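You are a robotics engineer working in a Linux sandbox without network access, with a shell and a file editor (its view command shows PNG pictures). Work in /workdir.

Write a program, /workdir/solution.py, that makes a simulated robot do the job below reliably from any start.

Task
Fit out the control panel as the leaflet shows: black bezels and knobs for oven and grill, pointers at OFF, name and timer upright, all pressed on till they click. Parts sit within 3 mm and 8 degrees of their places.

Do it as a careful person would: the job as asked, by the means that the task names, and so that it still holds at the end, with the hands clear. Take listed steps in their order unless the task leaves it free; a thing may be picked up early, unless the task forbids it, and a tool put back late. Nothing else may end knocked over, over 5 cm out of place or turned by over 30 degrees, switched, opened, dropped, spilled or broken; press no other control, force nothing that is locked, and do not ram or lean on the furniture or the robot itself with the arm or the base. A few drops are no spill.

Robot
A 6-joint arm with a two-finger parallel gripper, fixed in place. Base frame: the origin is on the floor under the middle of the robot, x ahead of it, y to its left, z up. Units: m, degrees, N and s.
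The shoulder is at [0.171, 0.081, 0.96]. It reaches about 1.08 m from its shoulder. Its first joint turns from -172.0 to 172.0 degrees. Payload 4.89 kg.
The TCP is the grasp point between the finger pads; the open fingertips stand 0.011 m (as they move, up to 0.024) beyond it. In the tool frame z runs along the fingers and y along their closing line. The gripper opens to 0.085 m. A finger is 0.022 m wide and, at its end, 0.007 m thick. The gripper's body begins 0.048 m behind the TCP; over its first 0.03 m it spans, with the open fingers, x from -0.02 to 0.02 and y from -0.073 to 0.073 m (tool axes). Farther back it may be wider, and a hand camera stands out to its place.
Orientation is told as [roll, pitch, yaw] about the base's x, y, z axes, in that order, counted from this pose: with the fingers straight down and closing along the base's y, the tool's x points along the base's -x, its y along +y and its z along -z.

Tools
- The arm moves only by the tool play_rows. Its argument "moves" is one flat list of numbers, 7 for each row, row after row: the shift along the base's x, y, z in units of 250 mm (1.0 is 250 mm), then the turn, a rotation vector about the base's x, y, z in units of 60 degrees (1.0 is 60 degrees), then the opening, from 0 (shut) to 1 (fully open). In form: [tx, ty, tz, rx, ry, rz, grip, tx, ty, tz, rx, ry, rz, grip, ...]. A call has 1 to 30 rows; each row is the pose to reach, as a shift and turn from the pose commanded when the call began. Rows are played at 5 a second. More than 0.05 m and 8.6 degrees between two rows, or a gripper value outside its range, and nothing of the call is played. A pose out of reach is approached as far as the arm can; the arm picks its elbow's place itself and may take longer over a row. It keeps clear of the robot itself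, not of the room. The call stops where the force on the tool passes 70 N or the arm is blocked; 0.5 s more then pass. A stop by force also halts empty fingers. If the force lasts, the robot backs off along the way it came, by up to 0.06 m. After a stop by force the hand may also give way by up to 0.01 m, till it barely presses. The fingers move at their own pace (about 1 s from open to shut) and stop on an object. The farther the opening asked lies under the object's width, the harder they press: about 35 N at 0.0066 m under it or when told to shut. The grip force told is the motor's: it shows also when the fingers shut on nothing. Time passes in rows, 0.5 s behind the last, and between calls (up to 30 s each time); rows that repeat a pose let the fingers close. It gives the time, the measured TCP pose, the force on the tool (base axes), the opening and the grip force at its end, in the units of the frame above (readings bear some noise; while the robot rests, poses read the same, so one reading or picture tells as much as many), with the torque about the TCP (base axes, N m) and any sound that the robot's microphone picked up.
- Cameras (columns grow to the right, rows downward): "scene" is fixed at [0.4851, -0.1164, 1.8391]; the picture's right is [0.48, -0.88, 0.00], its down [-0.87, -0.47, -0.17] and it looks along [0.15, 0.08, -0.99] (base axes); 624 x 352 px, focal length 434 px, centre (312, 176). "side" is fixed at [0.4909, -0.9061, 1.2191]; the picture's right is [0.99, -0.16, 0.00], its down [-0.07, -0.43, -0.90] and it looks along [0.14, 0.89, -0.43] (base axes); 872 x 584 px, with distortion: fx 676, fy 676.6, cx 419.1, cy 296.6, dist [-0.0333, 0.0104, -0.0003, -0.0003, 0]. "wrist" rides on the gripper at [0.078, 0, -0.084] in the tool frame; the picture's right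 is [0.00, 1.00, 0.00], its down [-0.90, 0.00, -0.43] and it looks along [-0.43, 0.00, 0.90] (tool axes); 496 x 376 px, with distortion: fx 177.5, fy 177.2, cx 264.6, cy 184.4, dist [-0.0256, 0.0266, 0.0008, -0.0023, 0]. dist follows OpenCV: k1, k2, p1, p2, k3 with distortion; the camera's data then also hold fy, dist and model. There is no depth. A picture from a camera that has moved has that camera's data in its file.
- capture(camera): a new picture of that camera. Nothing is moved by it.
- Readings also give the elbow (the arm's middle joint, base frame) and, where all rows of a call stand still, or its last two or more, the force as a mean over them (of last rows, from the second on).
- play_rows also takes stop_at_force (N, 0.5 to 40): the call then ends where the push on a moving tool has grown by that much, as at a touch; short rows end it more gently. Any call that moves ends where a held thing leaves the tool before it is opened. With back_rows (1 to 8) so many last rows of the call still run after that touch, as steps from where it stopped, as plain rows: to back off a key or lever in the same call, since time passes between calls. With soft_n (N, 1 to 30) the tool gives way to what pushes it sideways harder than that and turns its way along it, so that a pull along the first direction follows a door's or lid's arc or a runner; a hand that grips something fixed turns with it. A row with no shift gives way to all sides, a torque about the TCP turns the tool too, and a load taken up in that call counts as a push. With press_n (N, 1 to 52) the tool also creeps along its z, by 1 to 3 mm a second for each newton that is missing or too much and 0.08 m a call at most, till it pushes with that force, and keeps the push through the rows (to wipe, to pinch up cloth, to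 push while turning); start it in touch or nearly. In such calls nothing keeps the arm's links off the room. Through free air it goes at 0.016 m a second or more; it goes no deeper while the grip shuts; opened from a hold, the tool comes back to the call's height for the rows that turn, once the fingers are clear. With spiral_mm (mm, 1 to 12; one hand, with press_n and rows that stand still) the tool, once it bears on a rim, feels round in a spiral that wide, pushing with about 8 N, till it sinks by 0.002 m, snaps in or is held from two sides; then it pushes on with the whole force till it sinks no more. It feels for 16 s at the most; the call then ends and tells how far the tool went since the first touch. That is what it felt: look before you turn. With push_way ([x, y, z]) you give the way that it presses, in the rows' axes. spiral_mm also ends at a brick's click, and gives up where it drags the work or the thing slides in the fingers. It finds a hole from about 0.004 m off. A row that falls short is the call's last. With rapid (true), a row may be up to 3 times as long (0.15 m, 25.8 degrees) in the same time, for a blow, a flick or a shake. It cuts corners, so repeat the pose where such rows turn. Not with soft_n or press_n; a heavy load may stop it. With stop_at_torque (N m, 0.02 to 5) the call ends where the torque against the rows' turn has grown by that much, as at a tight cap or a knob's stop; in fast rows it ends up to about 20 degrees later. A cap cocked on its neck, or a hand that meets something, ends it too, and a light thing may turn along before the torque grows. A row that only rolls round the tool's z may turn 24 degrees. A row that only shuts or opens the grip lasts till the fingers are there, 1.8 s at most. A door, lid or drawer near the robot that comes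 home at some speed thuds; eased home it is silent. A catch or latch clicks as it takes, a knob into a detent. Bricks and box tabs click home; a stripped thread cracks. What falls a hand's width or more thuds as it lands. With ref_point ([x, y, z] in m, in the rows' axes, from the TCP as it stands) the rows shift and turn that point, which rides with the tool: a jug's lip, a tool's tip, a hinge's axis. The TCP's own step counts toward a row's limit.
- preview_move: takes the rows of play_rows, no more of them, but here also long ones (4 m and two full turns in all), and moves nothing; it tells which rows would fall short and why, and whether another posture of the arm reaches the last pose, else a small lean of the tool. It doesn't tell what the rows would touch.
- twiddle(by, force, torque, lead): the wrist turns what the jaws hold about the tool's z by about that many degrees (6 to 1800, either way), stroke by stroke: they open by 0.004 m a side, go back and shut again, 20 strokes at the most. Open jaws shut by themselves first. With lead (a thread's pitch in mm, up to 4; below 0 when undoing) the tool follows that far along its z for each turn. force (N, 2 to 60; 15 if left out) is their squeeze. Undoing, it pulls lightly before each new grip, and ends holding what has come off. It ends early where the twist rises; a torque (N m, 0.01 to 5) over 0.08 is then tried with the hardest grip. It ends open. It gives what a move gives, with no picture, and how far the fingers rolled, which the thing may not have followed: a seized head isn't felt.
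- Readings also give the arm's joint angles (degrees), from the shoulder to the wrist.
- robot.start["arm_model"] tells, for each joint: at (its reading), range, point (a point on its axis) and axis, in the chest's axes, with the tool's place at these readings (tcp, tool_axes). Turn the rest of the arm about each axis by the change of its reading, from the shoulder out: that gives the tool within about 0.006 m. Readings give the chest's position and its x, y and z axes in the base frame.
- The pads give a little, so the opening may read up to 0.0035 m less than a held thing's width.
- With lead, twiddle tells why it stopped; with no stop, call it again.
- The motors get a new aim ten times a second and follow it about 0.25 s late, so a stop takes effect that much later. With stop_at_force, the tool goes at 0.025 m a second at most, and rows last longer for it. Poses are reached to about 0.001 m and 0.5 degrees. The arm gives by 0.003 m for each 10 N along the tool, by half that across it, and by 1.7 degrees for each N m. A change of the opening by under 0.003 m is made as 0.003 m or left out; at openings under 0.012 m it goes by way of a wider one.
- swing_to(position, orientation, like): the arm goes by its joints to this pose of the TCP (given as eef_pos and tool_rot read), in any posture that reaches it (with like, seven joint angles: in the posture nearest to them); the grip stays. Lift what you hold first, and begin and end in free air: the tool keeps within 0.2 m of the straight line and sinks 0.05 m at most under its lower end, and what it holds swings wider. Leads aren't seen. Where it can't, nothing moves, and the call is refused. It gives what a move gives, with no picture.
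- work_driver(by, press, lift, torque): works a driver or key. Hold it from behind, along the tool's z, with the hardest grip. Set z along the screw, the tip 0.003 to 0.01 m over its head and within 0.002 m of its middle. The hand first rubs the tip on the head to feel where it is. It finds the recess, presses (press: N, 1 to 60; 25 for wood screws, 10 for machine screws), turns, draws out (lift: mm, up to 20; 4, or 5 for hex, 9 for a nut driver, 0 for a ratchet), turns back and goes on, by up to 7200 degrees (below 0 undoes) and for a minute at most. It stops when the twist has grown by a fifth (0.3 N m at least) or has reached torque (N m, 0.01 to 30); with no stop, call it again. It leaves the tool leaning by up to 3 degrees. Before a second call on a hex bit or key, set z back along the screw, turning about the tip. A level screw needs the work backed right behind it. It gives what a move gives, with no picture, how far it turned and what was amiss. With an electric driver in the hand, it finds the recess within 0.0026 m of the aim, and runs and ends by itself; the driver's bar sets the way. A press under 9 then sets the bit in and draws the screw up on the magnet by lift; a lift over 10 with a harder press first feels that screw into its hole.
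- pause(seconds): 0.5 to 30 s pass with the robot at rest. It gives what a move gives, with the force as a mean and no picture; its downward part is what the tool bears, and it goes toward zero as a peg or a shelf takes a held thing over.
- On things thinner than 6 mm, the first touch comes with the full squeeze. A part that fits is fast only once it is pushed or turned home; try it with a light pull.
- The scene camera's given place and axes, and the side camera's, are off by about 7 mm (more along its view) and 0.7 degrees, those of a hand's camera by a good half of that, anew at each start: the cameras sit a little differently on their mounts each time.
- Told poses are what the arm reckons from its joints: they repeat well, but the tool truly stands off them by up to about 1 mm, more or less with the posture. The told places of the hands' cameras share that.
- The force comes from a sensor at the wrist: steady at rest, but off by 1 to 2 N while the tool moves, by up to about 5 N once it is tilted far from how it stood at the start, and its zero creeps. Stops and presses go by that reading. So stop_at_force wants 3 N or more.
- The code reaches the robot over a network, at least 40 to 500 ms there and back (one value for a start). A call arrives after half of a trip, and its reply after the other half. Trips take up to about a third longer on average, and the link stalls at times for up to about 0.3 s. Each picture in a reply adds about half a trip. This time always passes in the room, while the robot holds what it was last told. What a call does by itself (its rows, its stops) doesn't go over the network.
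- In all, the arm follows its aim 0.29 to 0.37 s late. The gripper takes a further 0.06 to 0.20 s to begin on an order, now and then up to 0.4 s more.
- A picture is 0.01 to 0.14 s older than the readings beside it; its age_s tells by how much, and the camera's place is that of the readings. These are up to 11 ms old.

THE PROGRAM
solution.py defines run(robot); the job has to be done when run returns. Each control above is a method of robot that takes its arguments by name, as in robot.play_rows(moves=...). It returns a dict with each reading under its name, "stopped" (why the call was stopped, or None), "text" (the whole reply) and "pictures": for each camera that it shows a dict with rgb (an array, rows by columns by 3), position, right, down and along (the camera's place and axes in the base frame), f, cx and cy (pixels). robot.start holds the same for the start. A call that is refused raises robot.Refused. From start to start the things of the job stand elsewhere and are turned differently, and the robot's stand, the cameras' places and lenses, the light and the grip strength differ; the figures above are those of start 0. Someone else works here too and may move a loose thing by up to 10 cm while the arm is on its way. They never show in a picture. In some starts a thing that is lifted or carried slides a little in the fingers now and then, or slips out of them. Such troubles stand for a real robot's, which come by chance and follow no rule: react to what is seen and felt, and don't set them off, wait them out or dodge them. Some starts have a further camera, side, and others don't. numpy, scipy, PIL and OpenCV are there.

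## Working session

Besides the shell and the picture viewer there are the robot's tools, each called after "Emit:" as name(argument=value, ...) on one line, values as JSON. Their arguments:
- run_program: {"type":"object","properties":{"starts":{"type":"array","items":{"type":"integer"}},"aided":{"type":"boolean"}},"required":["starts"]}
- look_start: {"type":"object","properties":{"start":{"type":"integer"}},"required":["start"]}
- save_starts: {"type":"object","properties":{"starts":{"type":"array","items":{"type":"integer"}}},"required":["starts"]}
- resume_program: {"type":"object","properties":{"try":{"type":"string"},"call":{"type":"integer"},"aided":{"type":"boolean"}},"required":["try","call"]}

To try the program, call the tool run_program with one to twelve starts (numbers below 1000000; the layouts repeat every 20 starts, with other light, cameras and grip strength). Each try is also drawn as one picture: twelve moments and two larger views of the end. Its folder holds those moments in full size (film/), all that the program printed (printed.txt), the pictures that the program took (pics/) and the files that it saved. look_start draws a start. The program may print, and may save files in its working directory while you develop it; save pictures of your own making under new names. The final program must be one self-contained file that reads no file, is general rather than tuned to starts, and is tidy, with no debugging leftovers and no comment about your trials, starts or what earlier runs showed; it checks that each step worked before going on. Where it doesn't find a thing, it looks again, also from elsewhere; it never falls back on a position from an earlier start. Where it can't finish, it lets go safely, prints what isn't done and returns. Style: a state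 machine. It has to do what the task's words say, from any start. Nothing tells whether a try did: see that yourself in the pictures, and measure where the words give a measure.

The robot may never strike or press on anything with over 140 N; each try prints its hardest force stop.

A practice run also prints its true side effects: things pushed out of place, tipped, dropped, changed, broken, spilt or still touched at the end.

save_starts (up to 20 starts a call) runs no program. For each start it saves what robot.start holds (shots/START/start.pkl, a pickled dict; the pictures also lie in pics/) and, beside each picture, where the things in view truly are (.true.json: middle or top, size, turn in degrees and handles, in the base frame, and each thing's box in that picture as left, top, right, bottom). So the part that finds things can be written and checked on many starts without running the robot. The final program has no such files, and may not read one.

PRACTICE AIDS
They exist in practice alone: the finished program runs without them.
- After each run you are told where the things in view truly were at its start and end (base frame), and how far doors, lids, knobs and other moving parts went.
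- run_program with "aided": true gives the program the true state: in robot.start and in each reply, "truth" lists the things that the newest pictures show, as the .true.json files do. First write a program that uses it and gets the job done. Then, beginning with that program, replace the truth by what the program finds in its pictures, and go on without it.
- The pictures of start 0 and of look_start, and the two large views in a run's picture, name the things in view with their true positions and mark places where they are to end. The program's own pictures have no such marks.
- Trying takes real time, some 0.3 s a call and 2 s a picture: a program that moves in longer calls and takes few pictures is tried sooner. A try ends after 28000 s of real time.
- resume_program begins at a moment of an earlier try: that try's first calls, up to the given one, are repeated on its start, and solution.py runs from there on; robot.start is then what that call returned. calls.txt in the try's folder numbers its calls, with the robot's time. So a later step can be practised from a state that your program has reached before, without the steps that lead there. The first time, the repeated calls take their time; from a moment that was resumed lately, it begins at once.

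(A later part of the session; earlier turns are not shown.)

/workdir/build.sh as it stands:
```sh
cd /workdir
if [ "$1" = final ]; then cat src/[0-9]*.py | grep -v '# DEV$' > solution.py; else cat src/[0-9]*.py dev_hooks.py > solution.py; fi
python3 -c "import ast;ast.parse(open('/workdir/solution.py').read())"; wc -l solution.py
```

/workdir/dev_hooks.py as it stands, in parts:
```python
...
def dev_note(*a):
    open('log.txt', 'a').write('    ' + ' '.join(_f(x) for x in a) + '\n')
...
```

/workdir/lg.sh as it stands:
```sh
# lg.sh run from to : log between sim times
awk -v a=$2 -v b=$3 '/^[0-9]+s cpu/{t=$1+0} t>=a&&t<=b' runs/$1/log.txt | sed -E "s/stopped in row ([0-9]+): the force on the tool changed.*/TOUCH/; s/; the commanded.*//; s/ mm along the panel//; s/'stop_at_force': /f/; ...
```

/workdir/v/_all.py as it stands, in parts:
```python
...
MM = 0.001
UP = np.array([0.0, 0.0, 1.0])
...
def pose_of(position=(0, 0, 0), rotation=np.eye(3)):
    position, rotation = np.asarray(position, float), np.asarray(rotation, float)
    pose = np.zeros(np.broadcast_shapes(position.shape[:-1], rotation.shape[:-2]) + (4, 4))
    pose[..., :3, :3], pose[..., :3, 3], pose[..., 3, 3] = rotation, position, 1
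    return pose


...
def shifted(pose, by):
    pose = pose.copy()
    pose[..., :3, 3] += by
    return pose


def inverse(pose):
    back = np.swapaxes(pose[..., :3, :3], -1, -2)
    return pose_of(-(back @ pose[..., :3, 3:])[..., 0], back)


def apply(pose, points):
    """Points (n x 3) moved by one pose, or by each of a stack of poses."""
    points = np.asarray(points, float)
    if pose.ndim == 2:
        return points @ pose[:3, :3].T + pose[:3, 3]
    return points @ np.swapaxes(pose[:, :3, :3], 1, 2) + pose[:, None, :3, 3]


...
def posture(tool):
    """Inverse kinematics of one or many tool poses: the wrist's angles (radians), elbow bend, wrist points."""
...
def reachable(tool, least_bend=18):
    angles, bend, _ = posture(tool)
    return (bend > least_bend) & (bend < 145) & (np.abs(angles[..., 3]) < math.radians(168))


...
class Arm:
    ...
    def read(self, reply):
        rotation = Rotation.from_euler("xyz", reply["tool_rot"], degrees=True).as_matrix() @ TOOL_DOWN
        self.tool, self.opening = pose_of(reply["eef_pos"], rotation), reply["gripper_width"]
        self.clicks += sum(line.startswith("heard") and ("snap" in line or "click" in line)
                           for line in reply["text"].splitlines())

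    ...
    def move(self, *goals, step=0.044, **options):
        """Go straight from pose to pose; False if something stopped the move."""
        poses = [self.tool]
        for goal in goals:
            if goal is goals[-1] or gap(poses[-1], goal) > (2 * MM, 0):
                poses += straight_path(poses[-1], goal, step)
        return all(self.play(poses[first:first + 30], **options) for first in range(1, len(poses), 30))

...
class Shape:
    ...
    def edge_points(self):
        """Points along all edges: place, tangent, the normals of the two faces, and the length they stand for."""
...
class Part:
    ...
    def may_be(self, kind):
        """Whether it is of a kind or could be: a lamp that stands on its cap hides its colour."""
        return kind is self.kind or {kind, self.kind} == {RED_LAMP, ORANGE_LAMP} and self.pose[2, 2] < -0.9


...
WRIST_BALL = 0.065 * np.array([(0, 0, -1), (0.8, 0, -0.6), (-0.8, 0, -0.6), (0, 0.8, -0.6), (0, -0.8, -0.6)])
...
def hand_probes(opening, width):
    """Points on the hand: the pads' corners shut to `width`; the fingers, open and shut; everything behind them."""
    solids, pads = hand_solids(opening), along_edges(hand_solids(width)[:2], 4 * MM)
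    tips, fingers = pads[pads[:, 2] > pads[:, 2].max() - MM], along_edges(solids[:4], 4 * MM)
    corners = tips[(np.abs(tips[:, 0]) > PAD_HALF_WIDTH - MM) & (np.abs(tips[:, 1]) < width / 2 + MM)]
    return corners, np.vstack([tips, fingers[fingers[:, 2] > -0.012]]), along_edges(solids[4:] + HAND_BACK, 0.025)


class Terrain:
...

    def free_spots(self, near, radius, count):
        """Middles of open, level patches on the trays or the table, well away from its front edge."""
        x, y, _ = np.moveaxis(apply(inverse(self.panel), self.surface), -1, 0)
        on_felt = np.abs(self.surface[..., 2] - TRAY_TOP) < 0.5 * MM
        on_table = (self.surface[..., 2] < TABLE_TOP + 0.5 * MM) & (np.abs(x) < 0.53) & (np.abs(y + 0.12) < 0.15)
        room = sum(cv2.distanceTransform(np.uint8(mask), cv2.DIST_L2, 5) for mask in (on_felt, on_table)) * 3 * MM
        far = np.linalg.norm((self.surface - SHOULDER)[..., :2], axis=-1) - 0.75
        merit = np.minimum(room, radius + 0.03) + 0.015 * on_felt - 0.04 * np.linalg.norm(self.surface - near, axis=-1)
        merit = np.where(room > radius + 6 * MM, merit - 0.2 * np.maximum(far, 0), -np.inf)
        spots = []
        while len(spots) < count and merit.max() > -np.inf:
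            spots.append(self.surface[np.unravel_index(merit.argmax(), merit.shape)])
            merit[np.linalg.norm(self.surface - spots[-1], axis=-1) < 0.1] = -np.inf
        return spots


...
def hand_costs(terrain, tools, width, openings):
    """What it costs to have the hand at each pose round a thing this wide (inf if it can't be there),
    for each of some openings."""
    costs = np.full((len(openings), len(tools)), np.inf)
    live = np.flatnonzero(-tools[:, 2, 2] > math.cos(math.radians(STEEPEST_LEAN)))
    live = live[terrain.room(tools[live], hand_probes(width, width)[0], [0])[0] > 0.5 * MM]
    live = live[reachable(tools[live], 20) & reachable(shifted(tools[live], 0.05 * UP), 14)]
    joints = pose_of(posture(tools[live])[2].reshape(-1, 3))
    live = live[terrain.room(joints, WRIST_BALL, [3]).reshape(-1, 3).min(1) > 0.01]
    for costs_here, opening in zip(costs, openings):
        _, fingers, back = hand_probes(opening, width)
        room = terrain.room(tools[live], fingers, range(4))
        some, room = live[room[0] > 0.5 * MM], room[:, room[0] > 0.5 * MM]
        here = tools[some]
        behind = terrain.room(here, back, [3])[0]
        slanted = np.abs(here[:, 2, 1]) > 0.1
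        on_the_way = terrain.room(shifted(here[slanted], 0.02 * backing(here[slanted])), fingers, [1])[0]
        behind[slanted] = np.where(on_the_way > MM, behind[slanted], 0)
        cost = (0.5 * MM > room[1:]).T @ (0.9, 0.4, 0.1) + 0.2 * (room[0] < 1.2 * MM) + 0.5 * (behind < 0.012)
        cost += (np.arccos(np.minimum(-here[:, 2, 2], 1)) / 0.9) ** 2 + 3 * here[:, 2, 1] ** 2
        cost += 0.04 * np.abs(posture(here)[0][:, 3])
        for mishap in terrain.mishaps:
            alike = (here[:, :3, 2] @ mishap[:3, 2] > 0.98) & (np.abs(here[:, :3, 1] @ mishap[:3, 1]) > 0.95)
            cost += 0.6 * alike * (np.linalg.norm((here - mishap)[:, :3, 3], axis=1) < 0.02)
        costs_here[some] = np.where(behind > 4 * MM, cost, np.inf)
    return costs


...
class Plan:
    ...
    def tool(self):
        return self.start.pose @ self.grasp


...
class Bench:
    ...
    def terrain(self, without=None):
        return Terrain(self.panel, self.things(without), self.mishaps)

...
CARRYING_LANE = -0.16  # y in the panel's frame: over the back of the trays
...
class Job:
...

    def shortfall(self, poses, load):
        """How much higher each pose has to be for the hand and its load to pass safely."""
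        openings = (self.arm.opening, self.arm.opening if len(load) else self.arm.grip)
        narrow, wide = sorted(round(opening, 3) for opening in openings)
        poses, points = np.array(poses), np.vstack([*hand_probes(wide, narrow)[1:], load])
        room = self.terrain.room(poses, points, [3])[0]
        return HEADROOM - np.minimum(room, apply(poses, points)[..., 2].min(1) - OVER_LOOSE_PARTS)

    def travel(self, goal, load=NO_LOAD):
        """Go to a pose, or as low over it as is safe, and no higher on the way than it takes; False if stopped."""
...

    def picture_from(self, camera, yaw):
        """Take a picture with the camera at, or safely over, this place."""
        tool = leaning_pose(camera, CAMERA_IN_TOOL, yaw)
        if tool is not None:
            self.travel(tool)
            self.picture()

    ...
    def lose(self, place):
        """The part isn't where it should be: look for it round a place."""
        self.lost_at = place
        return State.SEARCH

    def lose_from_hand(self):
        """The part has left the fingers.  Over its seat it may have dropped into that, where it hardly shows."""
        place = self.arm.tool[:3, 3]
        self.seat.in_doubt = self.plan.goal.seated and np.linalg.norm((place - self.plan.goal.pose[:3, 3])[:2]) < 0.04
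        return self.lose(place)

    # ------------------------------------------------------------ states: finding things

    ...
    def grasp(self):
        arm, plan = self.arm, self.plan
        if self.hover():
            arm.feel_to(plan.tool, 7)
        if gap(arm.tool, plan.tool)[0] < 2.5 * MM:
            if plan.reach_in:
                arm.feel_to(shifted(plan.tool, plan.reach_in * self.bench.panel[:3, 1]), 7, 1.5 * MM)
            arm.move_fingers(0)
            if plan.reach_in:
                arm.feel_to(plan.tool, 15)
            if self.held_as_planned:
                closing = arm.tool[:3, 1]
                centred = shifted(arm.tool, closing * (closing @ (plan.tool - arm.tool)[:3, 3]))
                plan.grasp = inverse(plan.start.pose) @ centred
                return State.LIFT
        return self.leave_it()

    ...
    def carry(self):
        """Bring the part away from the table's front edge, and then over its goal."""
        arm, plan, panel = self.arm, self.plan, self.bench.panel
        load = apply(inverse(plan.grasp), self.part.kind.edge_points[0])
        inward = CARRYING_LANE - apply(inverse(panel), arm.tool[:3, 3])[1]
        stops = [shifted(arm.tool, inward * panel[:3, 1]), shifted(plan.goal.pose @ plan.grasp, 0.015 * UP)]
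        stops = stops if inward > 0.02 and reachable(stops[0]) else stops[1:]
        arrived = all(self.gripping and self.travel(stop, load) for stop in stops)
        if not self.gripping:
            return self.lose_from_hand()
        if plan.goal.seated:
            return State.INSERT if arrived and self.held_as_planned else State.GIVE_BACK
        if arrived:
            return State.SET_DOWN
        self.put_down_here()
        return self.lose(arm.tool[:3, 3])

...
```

View /workdir/v/b.png

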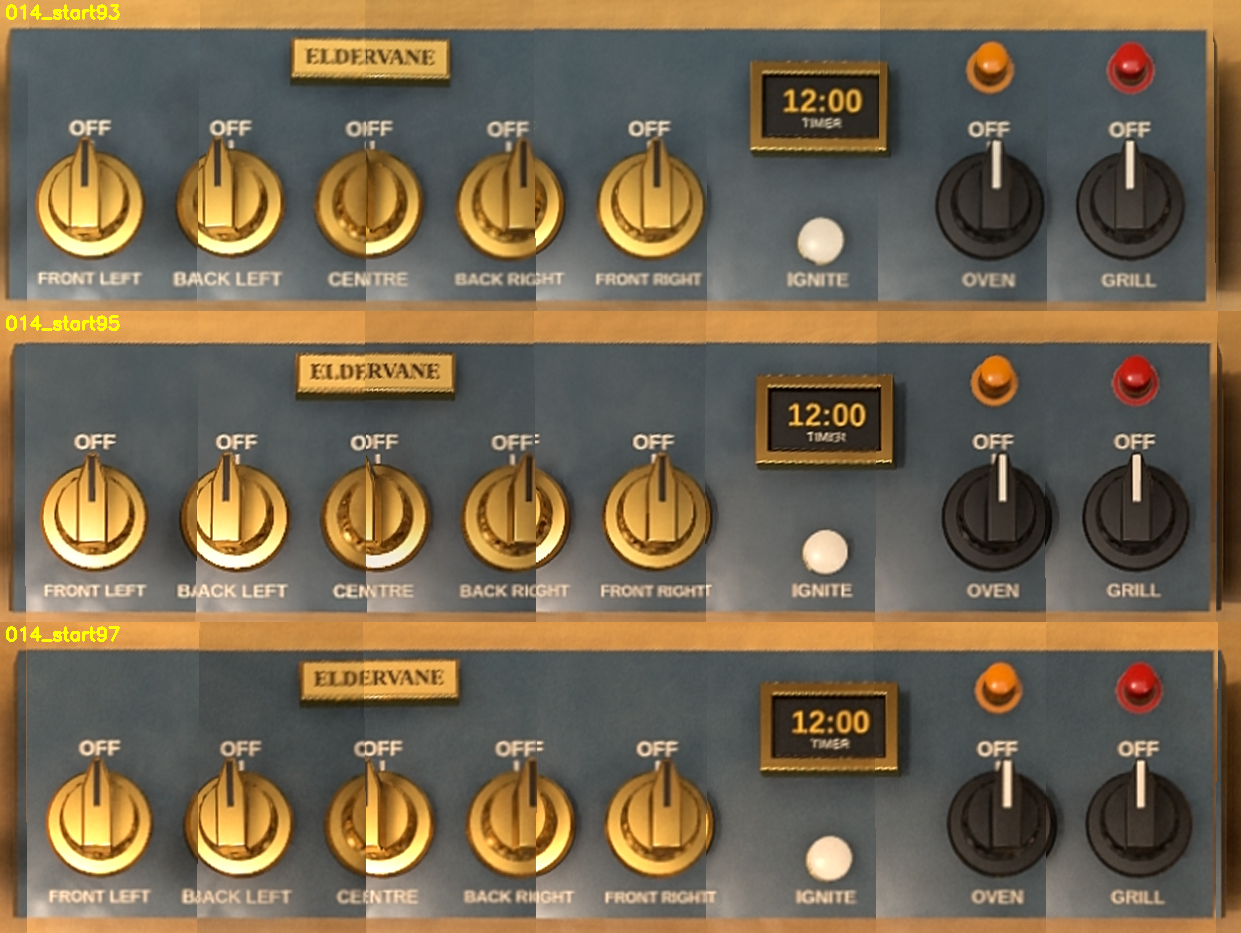

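View /workdir/v/a.png

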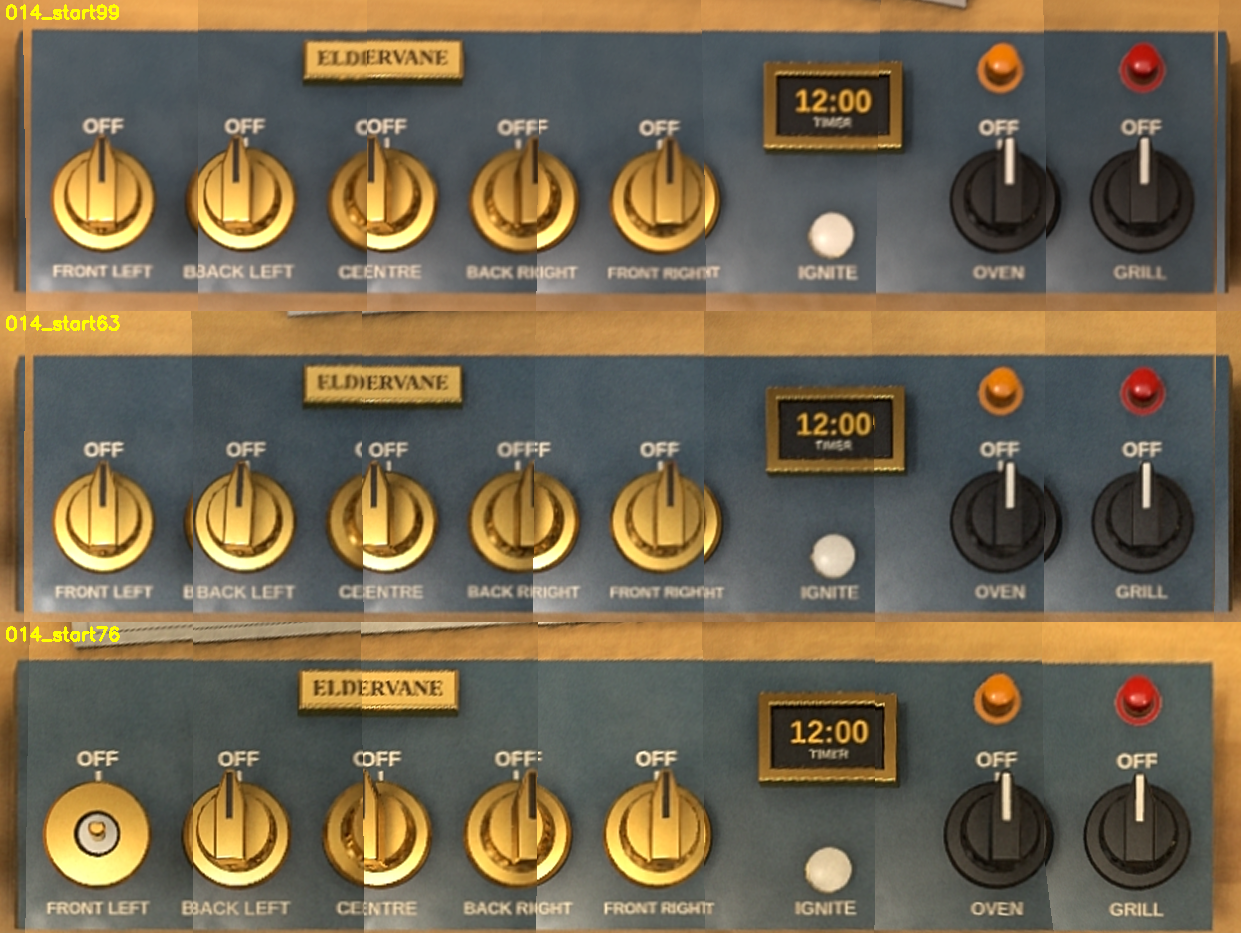

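View /workdir/runs/014_start76/film.png

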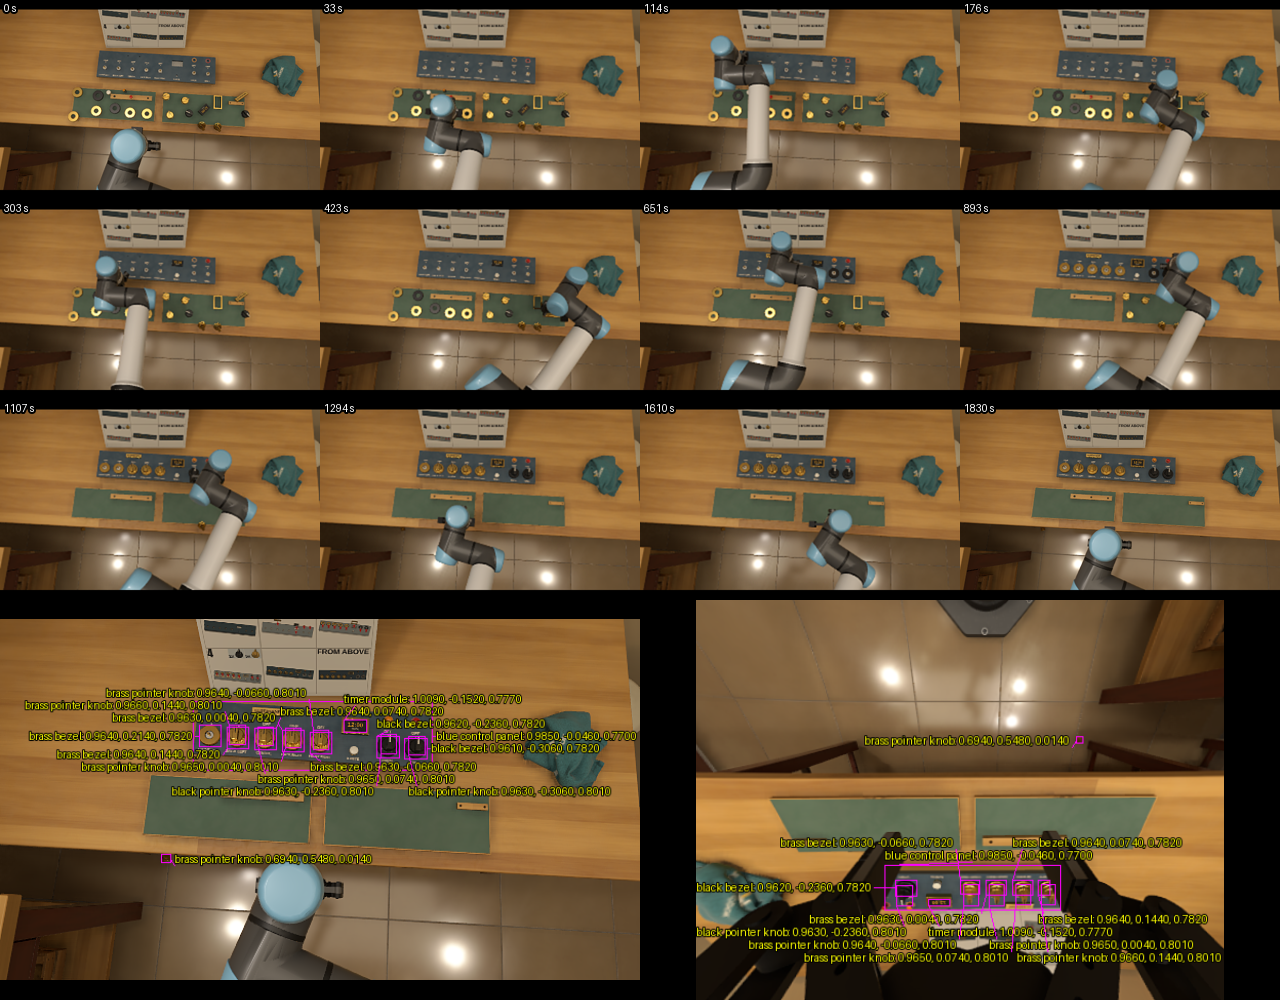

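```bash
cd /workdir; cp -r src src_v5; python3 - <<'E'
def sub(f,a,b):
    f='src/'+f+'.py'
    s=open(f).read(); assert s.count(a)==1,(f,a,s.count(a)); open(f,'w').write(s.replace(a,b))
sub('60_grasps','''    def free_spots(self''','''    def wrist_room(self, tools):
        """For each tool pose: by how much the joints of the wrist clear everything."""
        return self.room(pose_of(posture(tools)[2].reshape(-1, 3)), WRIST_BALL, [3]).reshape(-1, 3).min(1)

    def free_spots(self''')
sub('60_grasps','''    joints = pose_of(posture(tools[live])[2].reshape(-1, 3))
    live = live[terrain.room(joints, WRIST_BALL, [3]).reshape(-1, 3).min(1) > 0.01]
''','''    live = live[terrain.wrist_room(tools[live]) > 0.01]
''')
sub('80_job','''    def shortfall(self, poses, load):
        """How much higher each pose has to be for the hand and its load to pass safely."""
        openings = (self.arm.opening, self.arm.opening if len(load) else self.arm.grip)
        narrow, wide = sorted(round(opening, 3) for opening in openings)
        poses, points = np.array(poses), np.vstack([*hand_probes(wide, narrow)[1:], load])
        room = self.terrain.room(poses, points, [3])[0]
''','''    def outline(self, load):
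        """Points on the hand and on its load, in the tool frame."""
        openings = (self.arm.opening, self.arm.opening if len(load) else self.arm.grip)
        narrow, wide = sorted(round(opening, 3) for opening in openings)
        return np.vstack([*hand_probes(wide, narrow)[1:], load])

    def shortfall(self, poses, load):
        """How much higher each pose has to be for the hand and its load to pass safely."""
        poses, points = np.array(poses), self.outline(load)
        room = self.terrain.room(poses, points, [3])[0]
''')
sub('80_job','''    def picture_from(self''','''    def leave_the_edge(self, load):
        """Bring a load from the table's front edge to the carrying lane, low for as long as the way is free,
        so that it stays on the table if it slips; False if stopped."""
        arm, panel, ways = self.arm, self.bench.panel, []
        depth = CARRYING_LANE - apply(inverse(panel), arm.tool[:3, 3])[1]
        if depth < 0.02:
            return True
        for slant in (0, -0.5, 0.5, -1, 1):
            shifts = np.outer(np.arange(0, depth, 4 * MM), panel[:3, :2] @ (slant, 1))
            path = pose_of(arm.tool[:3, 3] + shifts, arm.tool[:3, :3])
            possible = np.logical_and.accumulate(reachable(path) & (self.terrain.wrist_room(path) > 0.01))
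            low = np.logical_and.accumulate(self.terrain.room(path, self.outline(load), [2])[0] > 4 * MM)
            ways.append((path[possible & low], path[possible]))
        low_way, whole_way = max(ways, key=lambda way: len(way[0]))
        dev_note("edge", depth / MM, [len(way[0]) * 4 for way in ways], len(whole_way) * 4)  # DEV
        if len(low_way) > 2 and not arm.move(low_way[-1], step=0.02):
            return False
        return len(whole_way) - len(low_way) < 5 or self.travel(whole_way[-1], load)

    def picture_from(self''')
sub('80_job','''        arm, plan, panel = self.arm, self.plan, self.bench.panel
        load = apply(inverse(plan.grasp), self.part.kind.edge_points[0])
        inward = CARRYING_LANE - apply(inverse(panel), arm.tool[:3, 3])[1]
        stops = [shifted(arm.tool, inward * panel[:3, 1]), shifted(plan.goal.pose @ plan.grasp, 0.015 * UP)]
        stops = stops if inward > 0.02 and reachable(stops[0]) else stops[1:]
        arrived = all(self.gripping and self.travel(stop, load) for stop in stops)
''','''        arm, plan = self.arm, self.plan
        load = apply(inverse(plan.grasp), self.part.kind.edge_points[0])
        over_goal = shifted(plan.goal.pose @ plan.grasp, 0.015 * UP)
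        arrived = self.gripping and self.leave_the_edge(load) and self.gripping and self.travel(over_goal, load)
''')
E
bash build.sh; export OMP_NUM_THREADS=1 OPENBLAS_NUM_THREADS=1; python3 mock.py | tail -3; grep -B1 "edge" /tmp/mock/log.txt | grep -v "^--" | cut -c1-150
for r in 014_start99 014_start63 014_start97; do echo == $r; grep -n -E "left the tool|SEARCH|GIVE_BACK|REST|RESCUE" runs/$r/log.txt | cut -c1-200; done
```

```text
2029 solution.py
20 221
349s cpu121 LEAVE 
[] 352
48s cpu80 CARRY red lamp at 260 mm along the panel
    edge 37.5 (40 40 40 40 40) 40
103s cpu88 CARRY black bezel at 260 mm along the panel
    edge 59.7 (60 60 60 60 60) 60
134s cpu93 CARRY brass bezel at 20 mm along the panel
    edge 61.6 (64 64 64 64 64) 64
150s cpu96 CARRY brass bezel at -50 mm along the panel
    edge 48.4 (52 52 52 52 44) 52
166s cpu98 CARRY brass bezel at -120 mm along the panel
    edge 87.9 (88 88 88 88 88) 88
182s cpu101 CARRY brass bezel at -190 mm along the panel
    edge 79.9 (80 80 80 80 80) 80
237s cpu108 CARRY black knob at 260 mm along the panel
    edge 68.4 (52 44 72 60 72) 72
253s cpu110 CARRY black knob at 190 mm along the panel
    edge 74.0 (76 76 76 76 76) 76
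299s cpu117 CARRY brass knob at -120 mm along the panel
    edge 73.5 (76 76 76 76 76) 76
315s cpu118 CARRY brass knob at -190 mm along the panel
    edge 70.1 (72 72 72 72 72) 72
331s cpu120 CARRY brass knob at -260 mm along the panel
    edge 65.9 (68 68 68 68 68) 68
== 014_start99
120:241s cpu103 SEARCH red lamp at 260 mm along the panel
138:298s cpu134 GRASP red lamp at 260 mm along the panel pinch2 cost8.9 lean0>0 open34 REST
228:    call 6 {'press_n': 10, 'spiral_mm': 4} err (-3.8 -3.0 14.3) 0.49 F (-0.70 1.0 -0.20) w 0.00 stopped in row 6: the held thing left the tool; the commanded pose is now the measured one
232:463s cpu164 SEARCH name plate at -120 mm along the panel
271:570s cpu214 GRASP name plate at -120 mm along the panel pinch1 cost2.8 lean0>0 open85 REST
393:    call 2  err (-0.30 1.0 -37.9) 0.14 F (-1.2 0.10 0.20) w 29.7 stopped in row 2: the held thing left the tool; the commanded pose is now the measured one
421:    call 2  err (-1.4 1.00 -14.9) 0.10 F (-1.7 0.60 -0.70) w 29.7 stopped in row 2: the held thing left the tool; the commanded pose is now the measured one
449:    call 2  err (-1.0 0.10 -13.9) 0.22 F (-0.30 -0.10 0.00) w 30.5 stopped in row 2: the held thing left the tool; the commanded pose is now the measured one
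504:    call 2  err (-0.30 0.50 -14.4) 0.46 F (-0.40 -0.20 0.20) w 30.5 stopped in row 2: the held thing left the tool; the commanded pose is now the measured one
532:    call 2  err (-0.40 0.20 -15.2) 0.20 F (-0.90 -0.20 0.60) w 30.5 stopped in row 2: the held thing left the tool; the commanded pose is now the measured one
559:    call 2  err (0.00 -0.30 -15.5) 0.14 F (-0.30 0.10 -0.10) w 57.7 stopped in row 2: the held thing left the tool; the commanded pose is now the measured one
== 014_start63
119:180s cpu106 GRASP red lamp at 260 mm along the panel pinch1 cost9.2 lean23>22 open16 REST
209:    call 16  err (0.21 -0.08 -0.19) 0.18 F (0.00 -0.60 0.20) w 59.8 stopped in row 16: the held thing left the tool; the commanded pose is now the measured one
211:325s cpu141 SEARCH name plate at -120 mm along the panel
318:    call 2  err (-0.20 1.0 -15.7) 0.22 F (0.00 -0.20 0.40) w 30.3 stopped in row 2: the held thing left the tool; the commanded pose is now the measured one
374:    call 2  err (-0.80 0.70 -15.5) 0.40 F (-0.20 -0.40 -0.20) w 30.3 stopped in row 2: the held thing left the tool; the commanded pose is now the measured one
430:    call 2  err (0.20 -0.30 -15.3) 0.00 F (-0.20 -0.30 0.40) w 29.6 stopped in row 2: the held thing left the tool; the commanded pose is now the measured one
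484:    call 2  err (0.00 0.70 -16.7) 0.10 F (-0.50 -0.40 0.30) w 58.1 stopped in row 2: the held thing left the tool; the commanded pose is now the measured one
== 014_start97
117:219s cpu119 GRASP red lamp at 260 mm along the panel pinch0 cost6.6 lean0>0 open28 REST
170:319s cpu145 GRASP orange lamp at 190 mm along the panel pinchRESCUE cost1.7 lean0>0 open31 REST
314:    call 2  err (-0.10 1.4 -14.5) 0.22 F (-1.0 0.30 -0.30) w 26.3 stopped in row 2: the held thing left the tool; the commanded pose is now the measured one
342:    call 2  err (-0.60 1.7 -16.1) 0.22 F (-0.60 0.00 -0.30) w 29.9 stopped in row 2: the held thing left the tool; the commanded pose is now the measured one
426:    call 2  err (-0.10 -0.10 -14.4) 0.32 F (-0.40 1.1 -0.20) w 29.9 stopped in row 2: the held thing left the tool; the commanded pose is now the measured one
453:    call 2  err (-0.30 -1.6 -14.3) 0.22 F (-1.0 0.70 0.20) w 25.9 stopped in row 2: the held thing left the tool; the commanded pose is now the measured one
481:    call 2  err (-0.60 0.60 -15.3) 0.14 F (-0.60 0.70 0.30) w 56.9 stopped in row 2: the held thing left the tool; the commanded pose is now the measured one
```

```bash
cd /workdir; bash lg.sh 014_start99 170 640 | grep -v "^    call [0-9]*  err.*w [0-9.]* $" | cut -c1-230
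```

```text
176s cpu90 CHOOSE button at 105
176s cpu90 PLAN_PART timer at 105
176s cpu91 LOOK timer at 105 rss373
    still timer frame 0.85 0.75 0.66
    still timer 0.65 0.56 1.4
    part timer (663.5 -334.0 763.0) tilt 0.00 yaw -45.0 0.62 0.56 True True d002_look_timer.png
185s cpu99 GRASP timer at 105 pinch0 cost1.0 lean0>0 open42 rise0.0
    call 9 {f7} err (0.33 -0.17 0.11) 0.32 F (-0.90 -0.20 -0.10) w 41.7 
200s cpu100 LIFT timer at 105
    call 5 {f12} err (-0.20 0.10 -0.30) 0.00 F (-0.30 0.80 0.00) w 30.0 
202s cpu100 CARRY timer at 105
205s cpu100 INSERT timer at 105
    call 12 {f5} err (0.32 0.65 9.6) 0.33 F (0.30 -0.10 -0.40) w 30.0 TOUCH
    call 6 {'press_n': 10, 'spiral_mm': 4} err (-0.40 0.40 -9.4) 0.64 F (0.80 0.10 1.9) w 30.0 stopped in row 6: it sank and bears again, or is held from two sides
    inserted (-0.08 1.1 0.20)
219s cpu100 PRESS timer at 105
    call 8 {f4} err (0.02 -0.17 3.2) 0.36 F (0.50 -0.40 1.6) w 0.00 TOUCH
    call 6 {'press_n': 30} err (-0.10 0.00 -0.10) 0.22 F (-7.4 2.8 30.5) w 0.00 
    pressed 30 (-0.08 -0.17 -0.92) 0
230s cpu100 CHOOSE timer at 105
230s cpu100 PLAN_PART red lamp at 260
230s cpu103 LOOK red lamp at 260 rss373
    still red lamp 0.03 0.16 1.8
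241s cpu103 SEARCH red lamp at 260
    still orange lamp 0.72 0.52 1.7
    still black bezel 0.69 0.70 0.57
    still black bezel 0.68 0.69 0.77
    still brass bezel 0.84 0.83 1.2
261s cpu129 CHOOSE red lamp at 260
261s cpu129 PLAN_PART red lamp at 260
261s cpu131 LOOK red lamp at 260 rss373
    still red lamp 0.70 0.42 1.7
    part red lamp (647.6 73.0 759.9) tilt 90.0 yaw -175.1 0.65 0.36 True True d003_look_red_lamp.png
298s cpu134 GRASP red lamp at 260 pinch2 cost8.9 lean0>0 open34 REST
    call 9 {f7} err (0.51 -0.41 -0.41) 0.28 F (-0.50 -0.20 -0.10) w 34.4 
313s cpu135 LIFT red lamp at 260
    call 5 {f12} err (-0.20 0.10 -0.30) 0.00 F (-0.70 -0.40 0.30) w 20.7 
315s cpu135 CARRY red lamp at 260
317s cpu135 SET_DOWN red lamp at 260
    call 15 {f4} err (0.36 -0.28 2.0) 0.20 F (-0.20 -1.0 1.3) w 20.7 TOUCH
325s cpu135 CHOOSE red lamp at 260
325s cpu135 PLAN_PART red lamp at 260
325s cpu137 LOOK red lamp at 260 rss373
    still black bezel 0.81 0.68 0.93
    still brass bezel 0.92 0.73 0.59
    still black bezel 0.82 0.65 0.12
    still red lamp 0.17 0.17 2.5
    still red lamp 0.66 0.37 1.2
    part red lamp (574.6 127.4 759.9) tilt 90.0 yaw -179.8 0.68 0.35 True True d004_look_red_lamp.png
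337s cpu146 GRASP red lamp at 260 pinch0 cost4.7 lean38>52 open28 rise5.5
    call 9 {f7} err (-0.08 -0.04 0.26) 0.38 F (-0.90 -1.2 0.60) w 28.0 
352s cpu146 LIFT red lamp at 260
    call 5 {f12} err (0.00 0.20 0.10) 0.00 F (-0.50 -0.60 -0.90) w 14.8 
354s cpu146 CARRY red lamp at 260
362s cpu146 INSERT red lamp at 260
    call 9 {f5} err (0.66 0.41 -0.85) 0.35 F (0.00 -1.3 -2.2) w 14.8 
    inserted (0.66 0.41 -0.85)
368s cpu146 PRESS red lamp at 260
    call 8 {f4} err (-0.11 -0.05 3.9) 0.10 F (0.00 -0.70 1.5) w 0.00 TOUCH
    call 6 {'press_n': 30} err (0.30 -0.40 -1.4) 0.24 F (-6.9 3.2 29.5) w 0.00  heard: snap
    pressed 30 (0.19 -0.45 -1.5) 1
377s cpu146 CHOOSE red lamp at 260
377s cpu146 PLAN_PART orange lamp at 190
377s cpu148 LOOK orange lamp at 190 rss373
    still orange lamp 0.77 0.58 2.4
    part orange lamp (623.1 -64.0 765.3) tilt 0.00 yaw 90.2 0.77 0.53 True True d005_look_orange_lamp.png
387s cpu155 GRASP orange lamp at 190 pinch0 cost1.1 lean0>0 open28 rise0.0
    call 8 {f7} err (0.13 0.20 0.54) 0.06 F (-0.80 -0.30 0.60) w 28.0 
400s cpu155 LIFT orange lamp at 190
    call 5 {f12} err (-0.30 -0.10 -0.20) 0.00 F (-0.80 -0.30 -0.10) w 14.8 
402s cpu155 CARRY orange lamp at 190
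406s cpu155 INSERT orange lamp at 190
    call 11 {f5} err (-0.13 0.38 2.1) 0.32 F (-1.2 0.40 2.8) w 14.8 
    inserted (-0.13 0.38 2.1)
412s cpu155 PRESS orange lamp at 190
    call 8 {f4} err (0.03 0.45 3.9) 0.30 F (-0.60 -0.50 0.80) w 0.00 TOUCH
    call 6 {'press_n': 30} err (0.30 0.00 -1.5) 0.24 F (-7.6 3.4 29.6) w 0.00  heard: snap
    pressed 30 (0.33 0.45 -1.6) 1
421s cpu155 CHOOSE orange lamp at 190
421s cpu156 PLAN_PART name plate at -120
421s cpu156 LOOK name plate at -120 rss375
    still name plate 0.67 0.72 1.9
    still timer frame 0.84 0.71 0.52
    part name plate (666.8 -475.7 761.0) tilt 0.00 yaw -86.4 0.65 0.64 True True d006_look_name_plate.png
430s cpu163 GRASP name plate at -120 pinch1 cost1.1 lean0>0 open85 rise0.0
    call 8 {f7} err (-0.13 -0.33 0.40) 0.25 F (-0.60 -0.30 0.10) w 84.8 
444s cpu163 LIFT name plate at -120
    call 5 {f12} err (0.10 0.10 0.10) 0.10 F (-1.1 0.40 -0.20) w 80.1 
446s cpu164 CARRY name plate at -120
451s cpu164 INSERT name plate at -120
    call 11 {f5} err (0.74 -0.05 4.4) 0.16 F (-1.8 0.80 -0.50) w 80.1 TOUCH
    call 6 {'press_n': 10, 'spiral_mm': 4} err (-3.8 -3.0 14.3) 0.49 F (-0.70 1.0 -0.20) w 0.00 stopped in row 6: the held thing left the tool
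    inserted (-3.1 -3.9 19.8)
463s cpu164 SEARCH name plate at -120
480s cpu201 CHOOSE name plate at -120
480s cpu201 PLAN_PART name plate at -120
480s cpu201 LOOK name plate at -120 rss375
    still name plate 0.67 0.79 1.1
    still black bezel 0.05 0.14 3.2
    part name plate (833.0 36.5 777.0) tilt 0.00 yaw -89.2 0.67 0.78 True True d007_look_name_plate.png
519s cpu207 GRASP name plate at -120 pinch1 cost1.1 lean0>0 open85 rise0.0
    call 9 {f7} err (-0.04 -0.19 0.40) 0.16 F (-0.50 -0.50 0.00) w 85.1 
532s cpu207 LIFT name plate at -120
    call 5 {f12} err (0.10 -0.10 -0.30) 0.00 F (-0.60 0.50 -0.20) w 80.1 
534s cpu208 CARRY name plate at -120
536s cpu208 INSERT name plate at -120
    call 11 {f5} err (-0.08 -0.55 6.5) 0.24 F (-0.50 0.20 0.70) w 80.1 TOUCH
    call 6 {'press_n': 10, 'spiral_mm': 4} err (-0.40 0.80 -1.5) 0.95 F (-2.9 -1.6 6.7) w 80.1 
    inserted (-0.48 0.25 5.0)
560s cpu208 PRESS name plate at -120
    call 8 {f4} err (-0.22 0.05 11.1) 0.25 F (-0.50 0.30 0.60) w 0.00 TOUCH
    call 6 {'press_n': 30} err (0.10 0.00 -0.10) 0.10 F (-8.4 1.2 29.3) w 0.00 
    pressed 30 (-0.12 0.05 7.0) 0
    call 6 {'press_n': 45} err (0.10 0.00 -0.10) 0.14 F (-12.2 1.8 45.1) w 0.00 
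    pressed 45 (-0.02 0.05 6.9) 0
570s cpu214 GRASP name plate at -120 pinch1 cost2.8 lean0>0 open85 REST
    call 8 {f7} err (0.58 -0.35 -0.13) 0.22 F (-1.4 0.10 0.50) w 85.1 
583s cpu214 LIFT name plate at -120
    call 5 {f12} err (0.00 0.30 -0.20) 0.00 F (-0.30 0.30 -0.90) w 80.1 
585s cpu214 CARRY name plate at -120
588s cpu214 SET_DOWN name plate at -120
    call 19 {f4} err (0.24 0.01 -0.52) 0.23 F (-0.80 -0.50 -0.20) w 80.1 
596s cpu214 CHOOSE name plate at -120
596s cpu214 INSPECT name plate at -120 rss392
    panel 44 10.3 0.36
    inspected button at 105 0.33 0.55 0.67 0.00
    inspected timer at 105 -0.00 0.53 0.68 0.09
    inspected red lamp at 260 0.23 0.42 0.04 0.00
    inspected orange lamp at 190 0.48 0.44 0.16 0.00
621s cpu217 CHOOSE name plate at -120
621s cpu218 PLAN_PART name plate at -120
621s cpu218 LOOK name plate at -120 rss392
    still name plate 0.34 0.67 4.2
    part name plate (698.9 366.6 745.5) tilt 2.7 yaw -60.6 0.33 0.67 False True d008_look_name_plate.png
637s cpu221 GRASP name plate at -120 pinch1 cost1.1 lean3>0 open85 rise0.0
    call 9 {f7} err (0.43 -0.14 -0.37) 0.13 F (-0.50 0.80 1.3) w 85.1 
```

```bash
cd /workdir; bash lg.sh 014_start63 290 400 | cut -c1-230; sed -n 385,400p runs/014_start99/log.txt | cut -c1-200
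```

```text
290s cpu134 PRESS orange lamp at 190
    call 5  err (0.06 0.22 0.38) 0.22 F (0.00 -0.20 0.30) w 0.00 
    call 8 {f4} err (0.26 0.12 4.0) 0.33 F (-0.30 -0.30 1.0) w 0.00 TOUCH
    call 6 {'press_n': 30} err (0.30 -0.30 -1.6) 0.30 F (-7.6 3.4 29.9) w 0.00  heard: snap
    pressed 30 (0.56 -0.18 -1.6) 1
    call 2  err (-0.20 0.50 -16.9) 0.24 F (-0.30 -0.30 0.50) w 0.00 
297s cpu134 CHOOSE orange lamp at 190
297s cpu134 PLAN_PART name plate at -120
297s cpu135 LOOK name plate at -120 rss363
    call 9  err (-0.59 -0.40 -0.15) 0.31 F (0.30 -0.40 0.10) w 32.0 
    call 5  err (0.49 0.33 0.13) 0.35 F (-0.20 -0.10 0.50) w 32.0 
    call 4  err (-0.23 -0.19 0.21) 0.10 F (0.20 0.00 0.30) w 32.0 
    still name plate 0.85 0.56 2.3
    part name plate (712.3 -482.4 752.7) tilt 20.3 yaw -21.3 0.84 0.59 False True d006_look_name_plate.png
304s cpu140 GRASP name plate at -120 pinch1 cost1.6 lean16>8 open85 rise0.0
    call 14  err (0.04 -0.47 -0.07) 0.22 F (-0.30 0.10 0.40) w 85.3 
    call 11 {f7} err (0.33 0.70 0.02) 0.14 F (-0.40 0.00 0.10) w 85.3 
    call 1  err (0.30 0.10 0.40) 0.22 F (-0.60 0.10 2.5) w 80.2 
318s cpu141 LIFT name plate at -120
    call 5 {f12} err (-0.50 0.20 -0.70) 0.10 F (0.00 0.30 -0.90) w 80.2 
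320s cpu141 CARRY name plate at -120
    call 16  err (0.21 -0.08 -0.19) 0.18 F (0.00 -0.60 0.20) w 59.8 stopped in row 16: the held thing left the tool
    call 1  err (0.00 0.00 0.00) 0.00 F (-0.20 -0.40 0.50) w 0.00 
325s cpu141 SEARCH name plate at -120
    call 7  err (-0.24 -0.11 -0.25) 0.17 F (-0.70 0.00 0.50) w 85.3 
    call 4  err (0.36 -0.19 0.51) 0.31 F (-0.10 -0.50 0.80) w 85.3 
    call 5  err (-0.61 0.24 -0.05) 0.17 F (-0.10 -0.40 0.60) w 85.3 
    call 7  err (0.30 -0.40 0.00) 0.22 F (-0.30 0.40 0.20) w 85.3 
    call 4  err (-0.30 0.30 0.50) 0.33 F (0.20 0.30 0.30) w 85.3 
    call 4  err (0.60 -0.20 -0.70) 0.46 F (-0.10 -0.20 0.10) w 85.3 
337s cpu170 CHOOSE name plate at -120
337s cpu171 PLAN_PART name plate at -120
337s cpu171 LOOK name plate at -120 rss363
    call 7  err (-0.85 -0.04 -0.51) 0.30 F (-0.40 -0.20 0.10) w 85.3 
    call 6  err (0.49 0.85 0.22) 0.24 F (-0.20 -0.50 0.30) w 85.3 
    call 5  err (-0.08 -0.71 0.60) 0.10 F (-0.10 0.00 0.30) w 85.3 
    still name plate 0.74 0.81 1.1
    still black bezel 0.10 0.24 5.0
    part name plate (885.8 47.4 777.0) tilt 0.00 yaw -88.9 0.73 0.79 True True d007_look_name_plate.png
373s cpu174 GRASP name plate at -120 pinch1 cost1.1 lean0>0 open85 rise0.0
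    call 1  err (0.21 0.58 -0.20) 0.13 F (-0.30 -0.20 0.20) w 85.3 
    call 8 {f7} err (0.41 -0.52 -0.30) 0.13 F (-0.20 -0.10 0.60) w 85.3 
    call 1  err (0.10 0.00 0.50) 0.00 F (-0.10 -0.20 0.70) w 79.9 
381s cpu174 LIFT name plate at -120
    call 5 {f12} err (-0.10 0.00 0.10) 0.00 F (-0.30 -0.30 -0.50) w 79.9 
383s cpu174 CARRY name plate at -120
    call 2  err (-0.29 -0.15 0.10) 0.36 F (-0.30 -0.20 -0.60) w 79.9 
384s cpu174 INSERT name plate at -120
    call 11 {f5} err (0.61 -0.65 0.10) 0.14 F (0.50 -0.60 0.60) w 79.9 TOUCH
    inserted (0.61 -0.65 0.10)
    call 1  err (-0.80 0.80 -0.20) 0.00 F (0.00 -0.50 0.30) w 85.3 
    call 1  err (0.00 -0.10 0.30) 0.20 F (0.00 0.20 0.00) w 85.3 
390s cpu174 PRESS name plate at -120
    call 1  err (0.31 -0.04 -0.12) 0.24 F (-0.10 0.20 -0.20) w 0.00 
    call 8 {f4} err (0.51 -0.14 4.3) 0.30 F (0.10 -0.10 1.3) w 0.00 TOUCH
    call 6 {'press_n': 30} err (0.10 0.10 -1.3) 0.28 F (-6.0 -0.60 29.0) w 0.00  heard: snap
    pressed 30 (0.61 -0.04 -1.0) 1
    call 2  err (-0.70 0.20 -16.6) 0.28 F (-0.40 -0.20 0.40) w 0.00 
396s cpu174 CHOOSE name plate at -120
396s cpu174 INSPECT black bezel at 260 rss363
    call 13  err (-0.62 -0.44 0.40) 0.16 F (0.40 0.00 0.30) w 84.7 
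    call 3  err (-0.03 -0.15 -0.20) 0.24 F (-0.20 -0.40 0.60) w 84.7 
    call 3  err (0.47 -0.06 0.30) 0.21 F (-0.20 0.00 0.40) w 84.7 
    call 3  err (0.36 1.0 0.10) 0.72 F (-0.10 -0.10 0.10) w 84.7 
    call 3  err (-0.34 0.02 0.00) 0.20 F (-0.20 -0.20 0.40) w 84.7 
    call 3  err (-0.34 0.11 -0.10) 0.22 F (-0.10 0.20 0.20) w 84.7 
    call 3  err (-0.25 -0.70 -0.10) 0.60 F (-0.10 -0.20 0.40) w 84.7 
    call 3  err (-0.05 -0.31 0.00) 0.22 F (-0.40 -0.10 0.40) w 84.7 
    call 3  err (0.15 0.48 -0.10) 0.31 F (0.00 0.10 0.40) w 84.7 
    panel 38 0.04 0.03
    inspected button at 105 0.24 0.55 0.62 0.00
    inspected timer at 105 -0.01 0.50 0.86 0.09
    inspected red lamp at 260 0.25 0.42 0.14 0.00
    inspected orange lamp at 190 0.43 0.43 0.33 0.00
    inspected name plate at -120 0.74 0.77 0.14 0.19
    inserted (0.61 0.73 0.30)
    call 1  err (0.00 0.00 0.00) 0.00 F (-0.60 -0.50 -0.60) w 66.9 
    call 1  err (-0.14 -0.14 -0.20) 0.00 F (-0.60 0.10 0.30) w 66.9 
781s cpu240 PRESS black bezel at 190 mm along the panel
    call 7  err (0.01 -0.12 0.16) 0.21 F (-0.30 0.80 0.30) w 29.7 
    call 8 {'stop_at_force': 4} err (0.21 -0.02 3.1) 0.25 F (-1.0 -0.60 0.50) w 29.7 stopped in row 8: the force on the tool changed by as much as was asked; the commanded pose now lies on the row's l
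    call 6 {'press_n': 30} err (0.00 -1.2 -0.20) 0.41 F (-6.7 1.4 27.9) w 30.5 
    pressed 30 (0.21 -1.2 -1.1) 0
    call 2  err (-0.30 1.0 -37.9) 0.14 F (-1.2 0.10 0.20) w 29.7 stopped in row 2: the held thing left the tool; the commanded pose is now the measured one
791s cpu240 CHOOSE black bezel at 190 mm along the panel
791s cpu240 PLAN_PART brass bezel at 20 mm along the panel
791s cpu241 LOOK brass bezel at 20 mm along the panel rss394
    call 7  err (0.18 0.53 -0.34) 0.22 F (-1.5 -0.10 0.20) w 66.4 
    call 5  err (-0.31 0.01 -0.21) 0.36 F (-0.90 0.00 0.60) w 66.4 
    call 4  err (0.05 -0.13 0.64) 0.42 F (-0.70 0.50 0.20) w 66.4 
    still brass bezel 0.91 0.78 0.41
```

```bash
cd /workdir; python3 - <<'E'
def sub(f,a,b):
    f='src/'+f+'.py'
    s=open(f).read(); assert s.count(a)==1,(f,a,s.count(a)); open(f,'w').write(s.replace(a,b))
sub('80_job','''< 0.04
        return self.lose(place)
''','''< 0.04
        self.panel_in_doubt |= self.seat.in_doubt
        return self.lose(place)
''')
E
bash build.sh
```

```text
2030 solution.py
```

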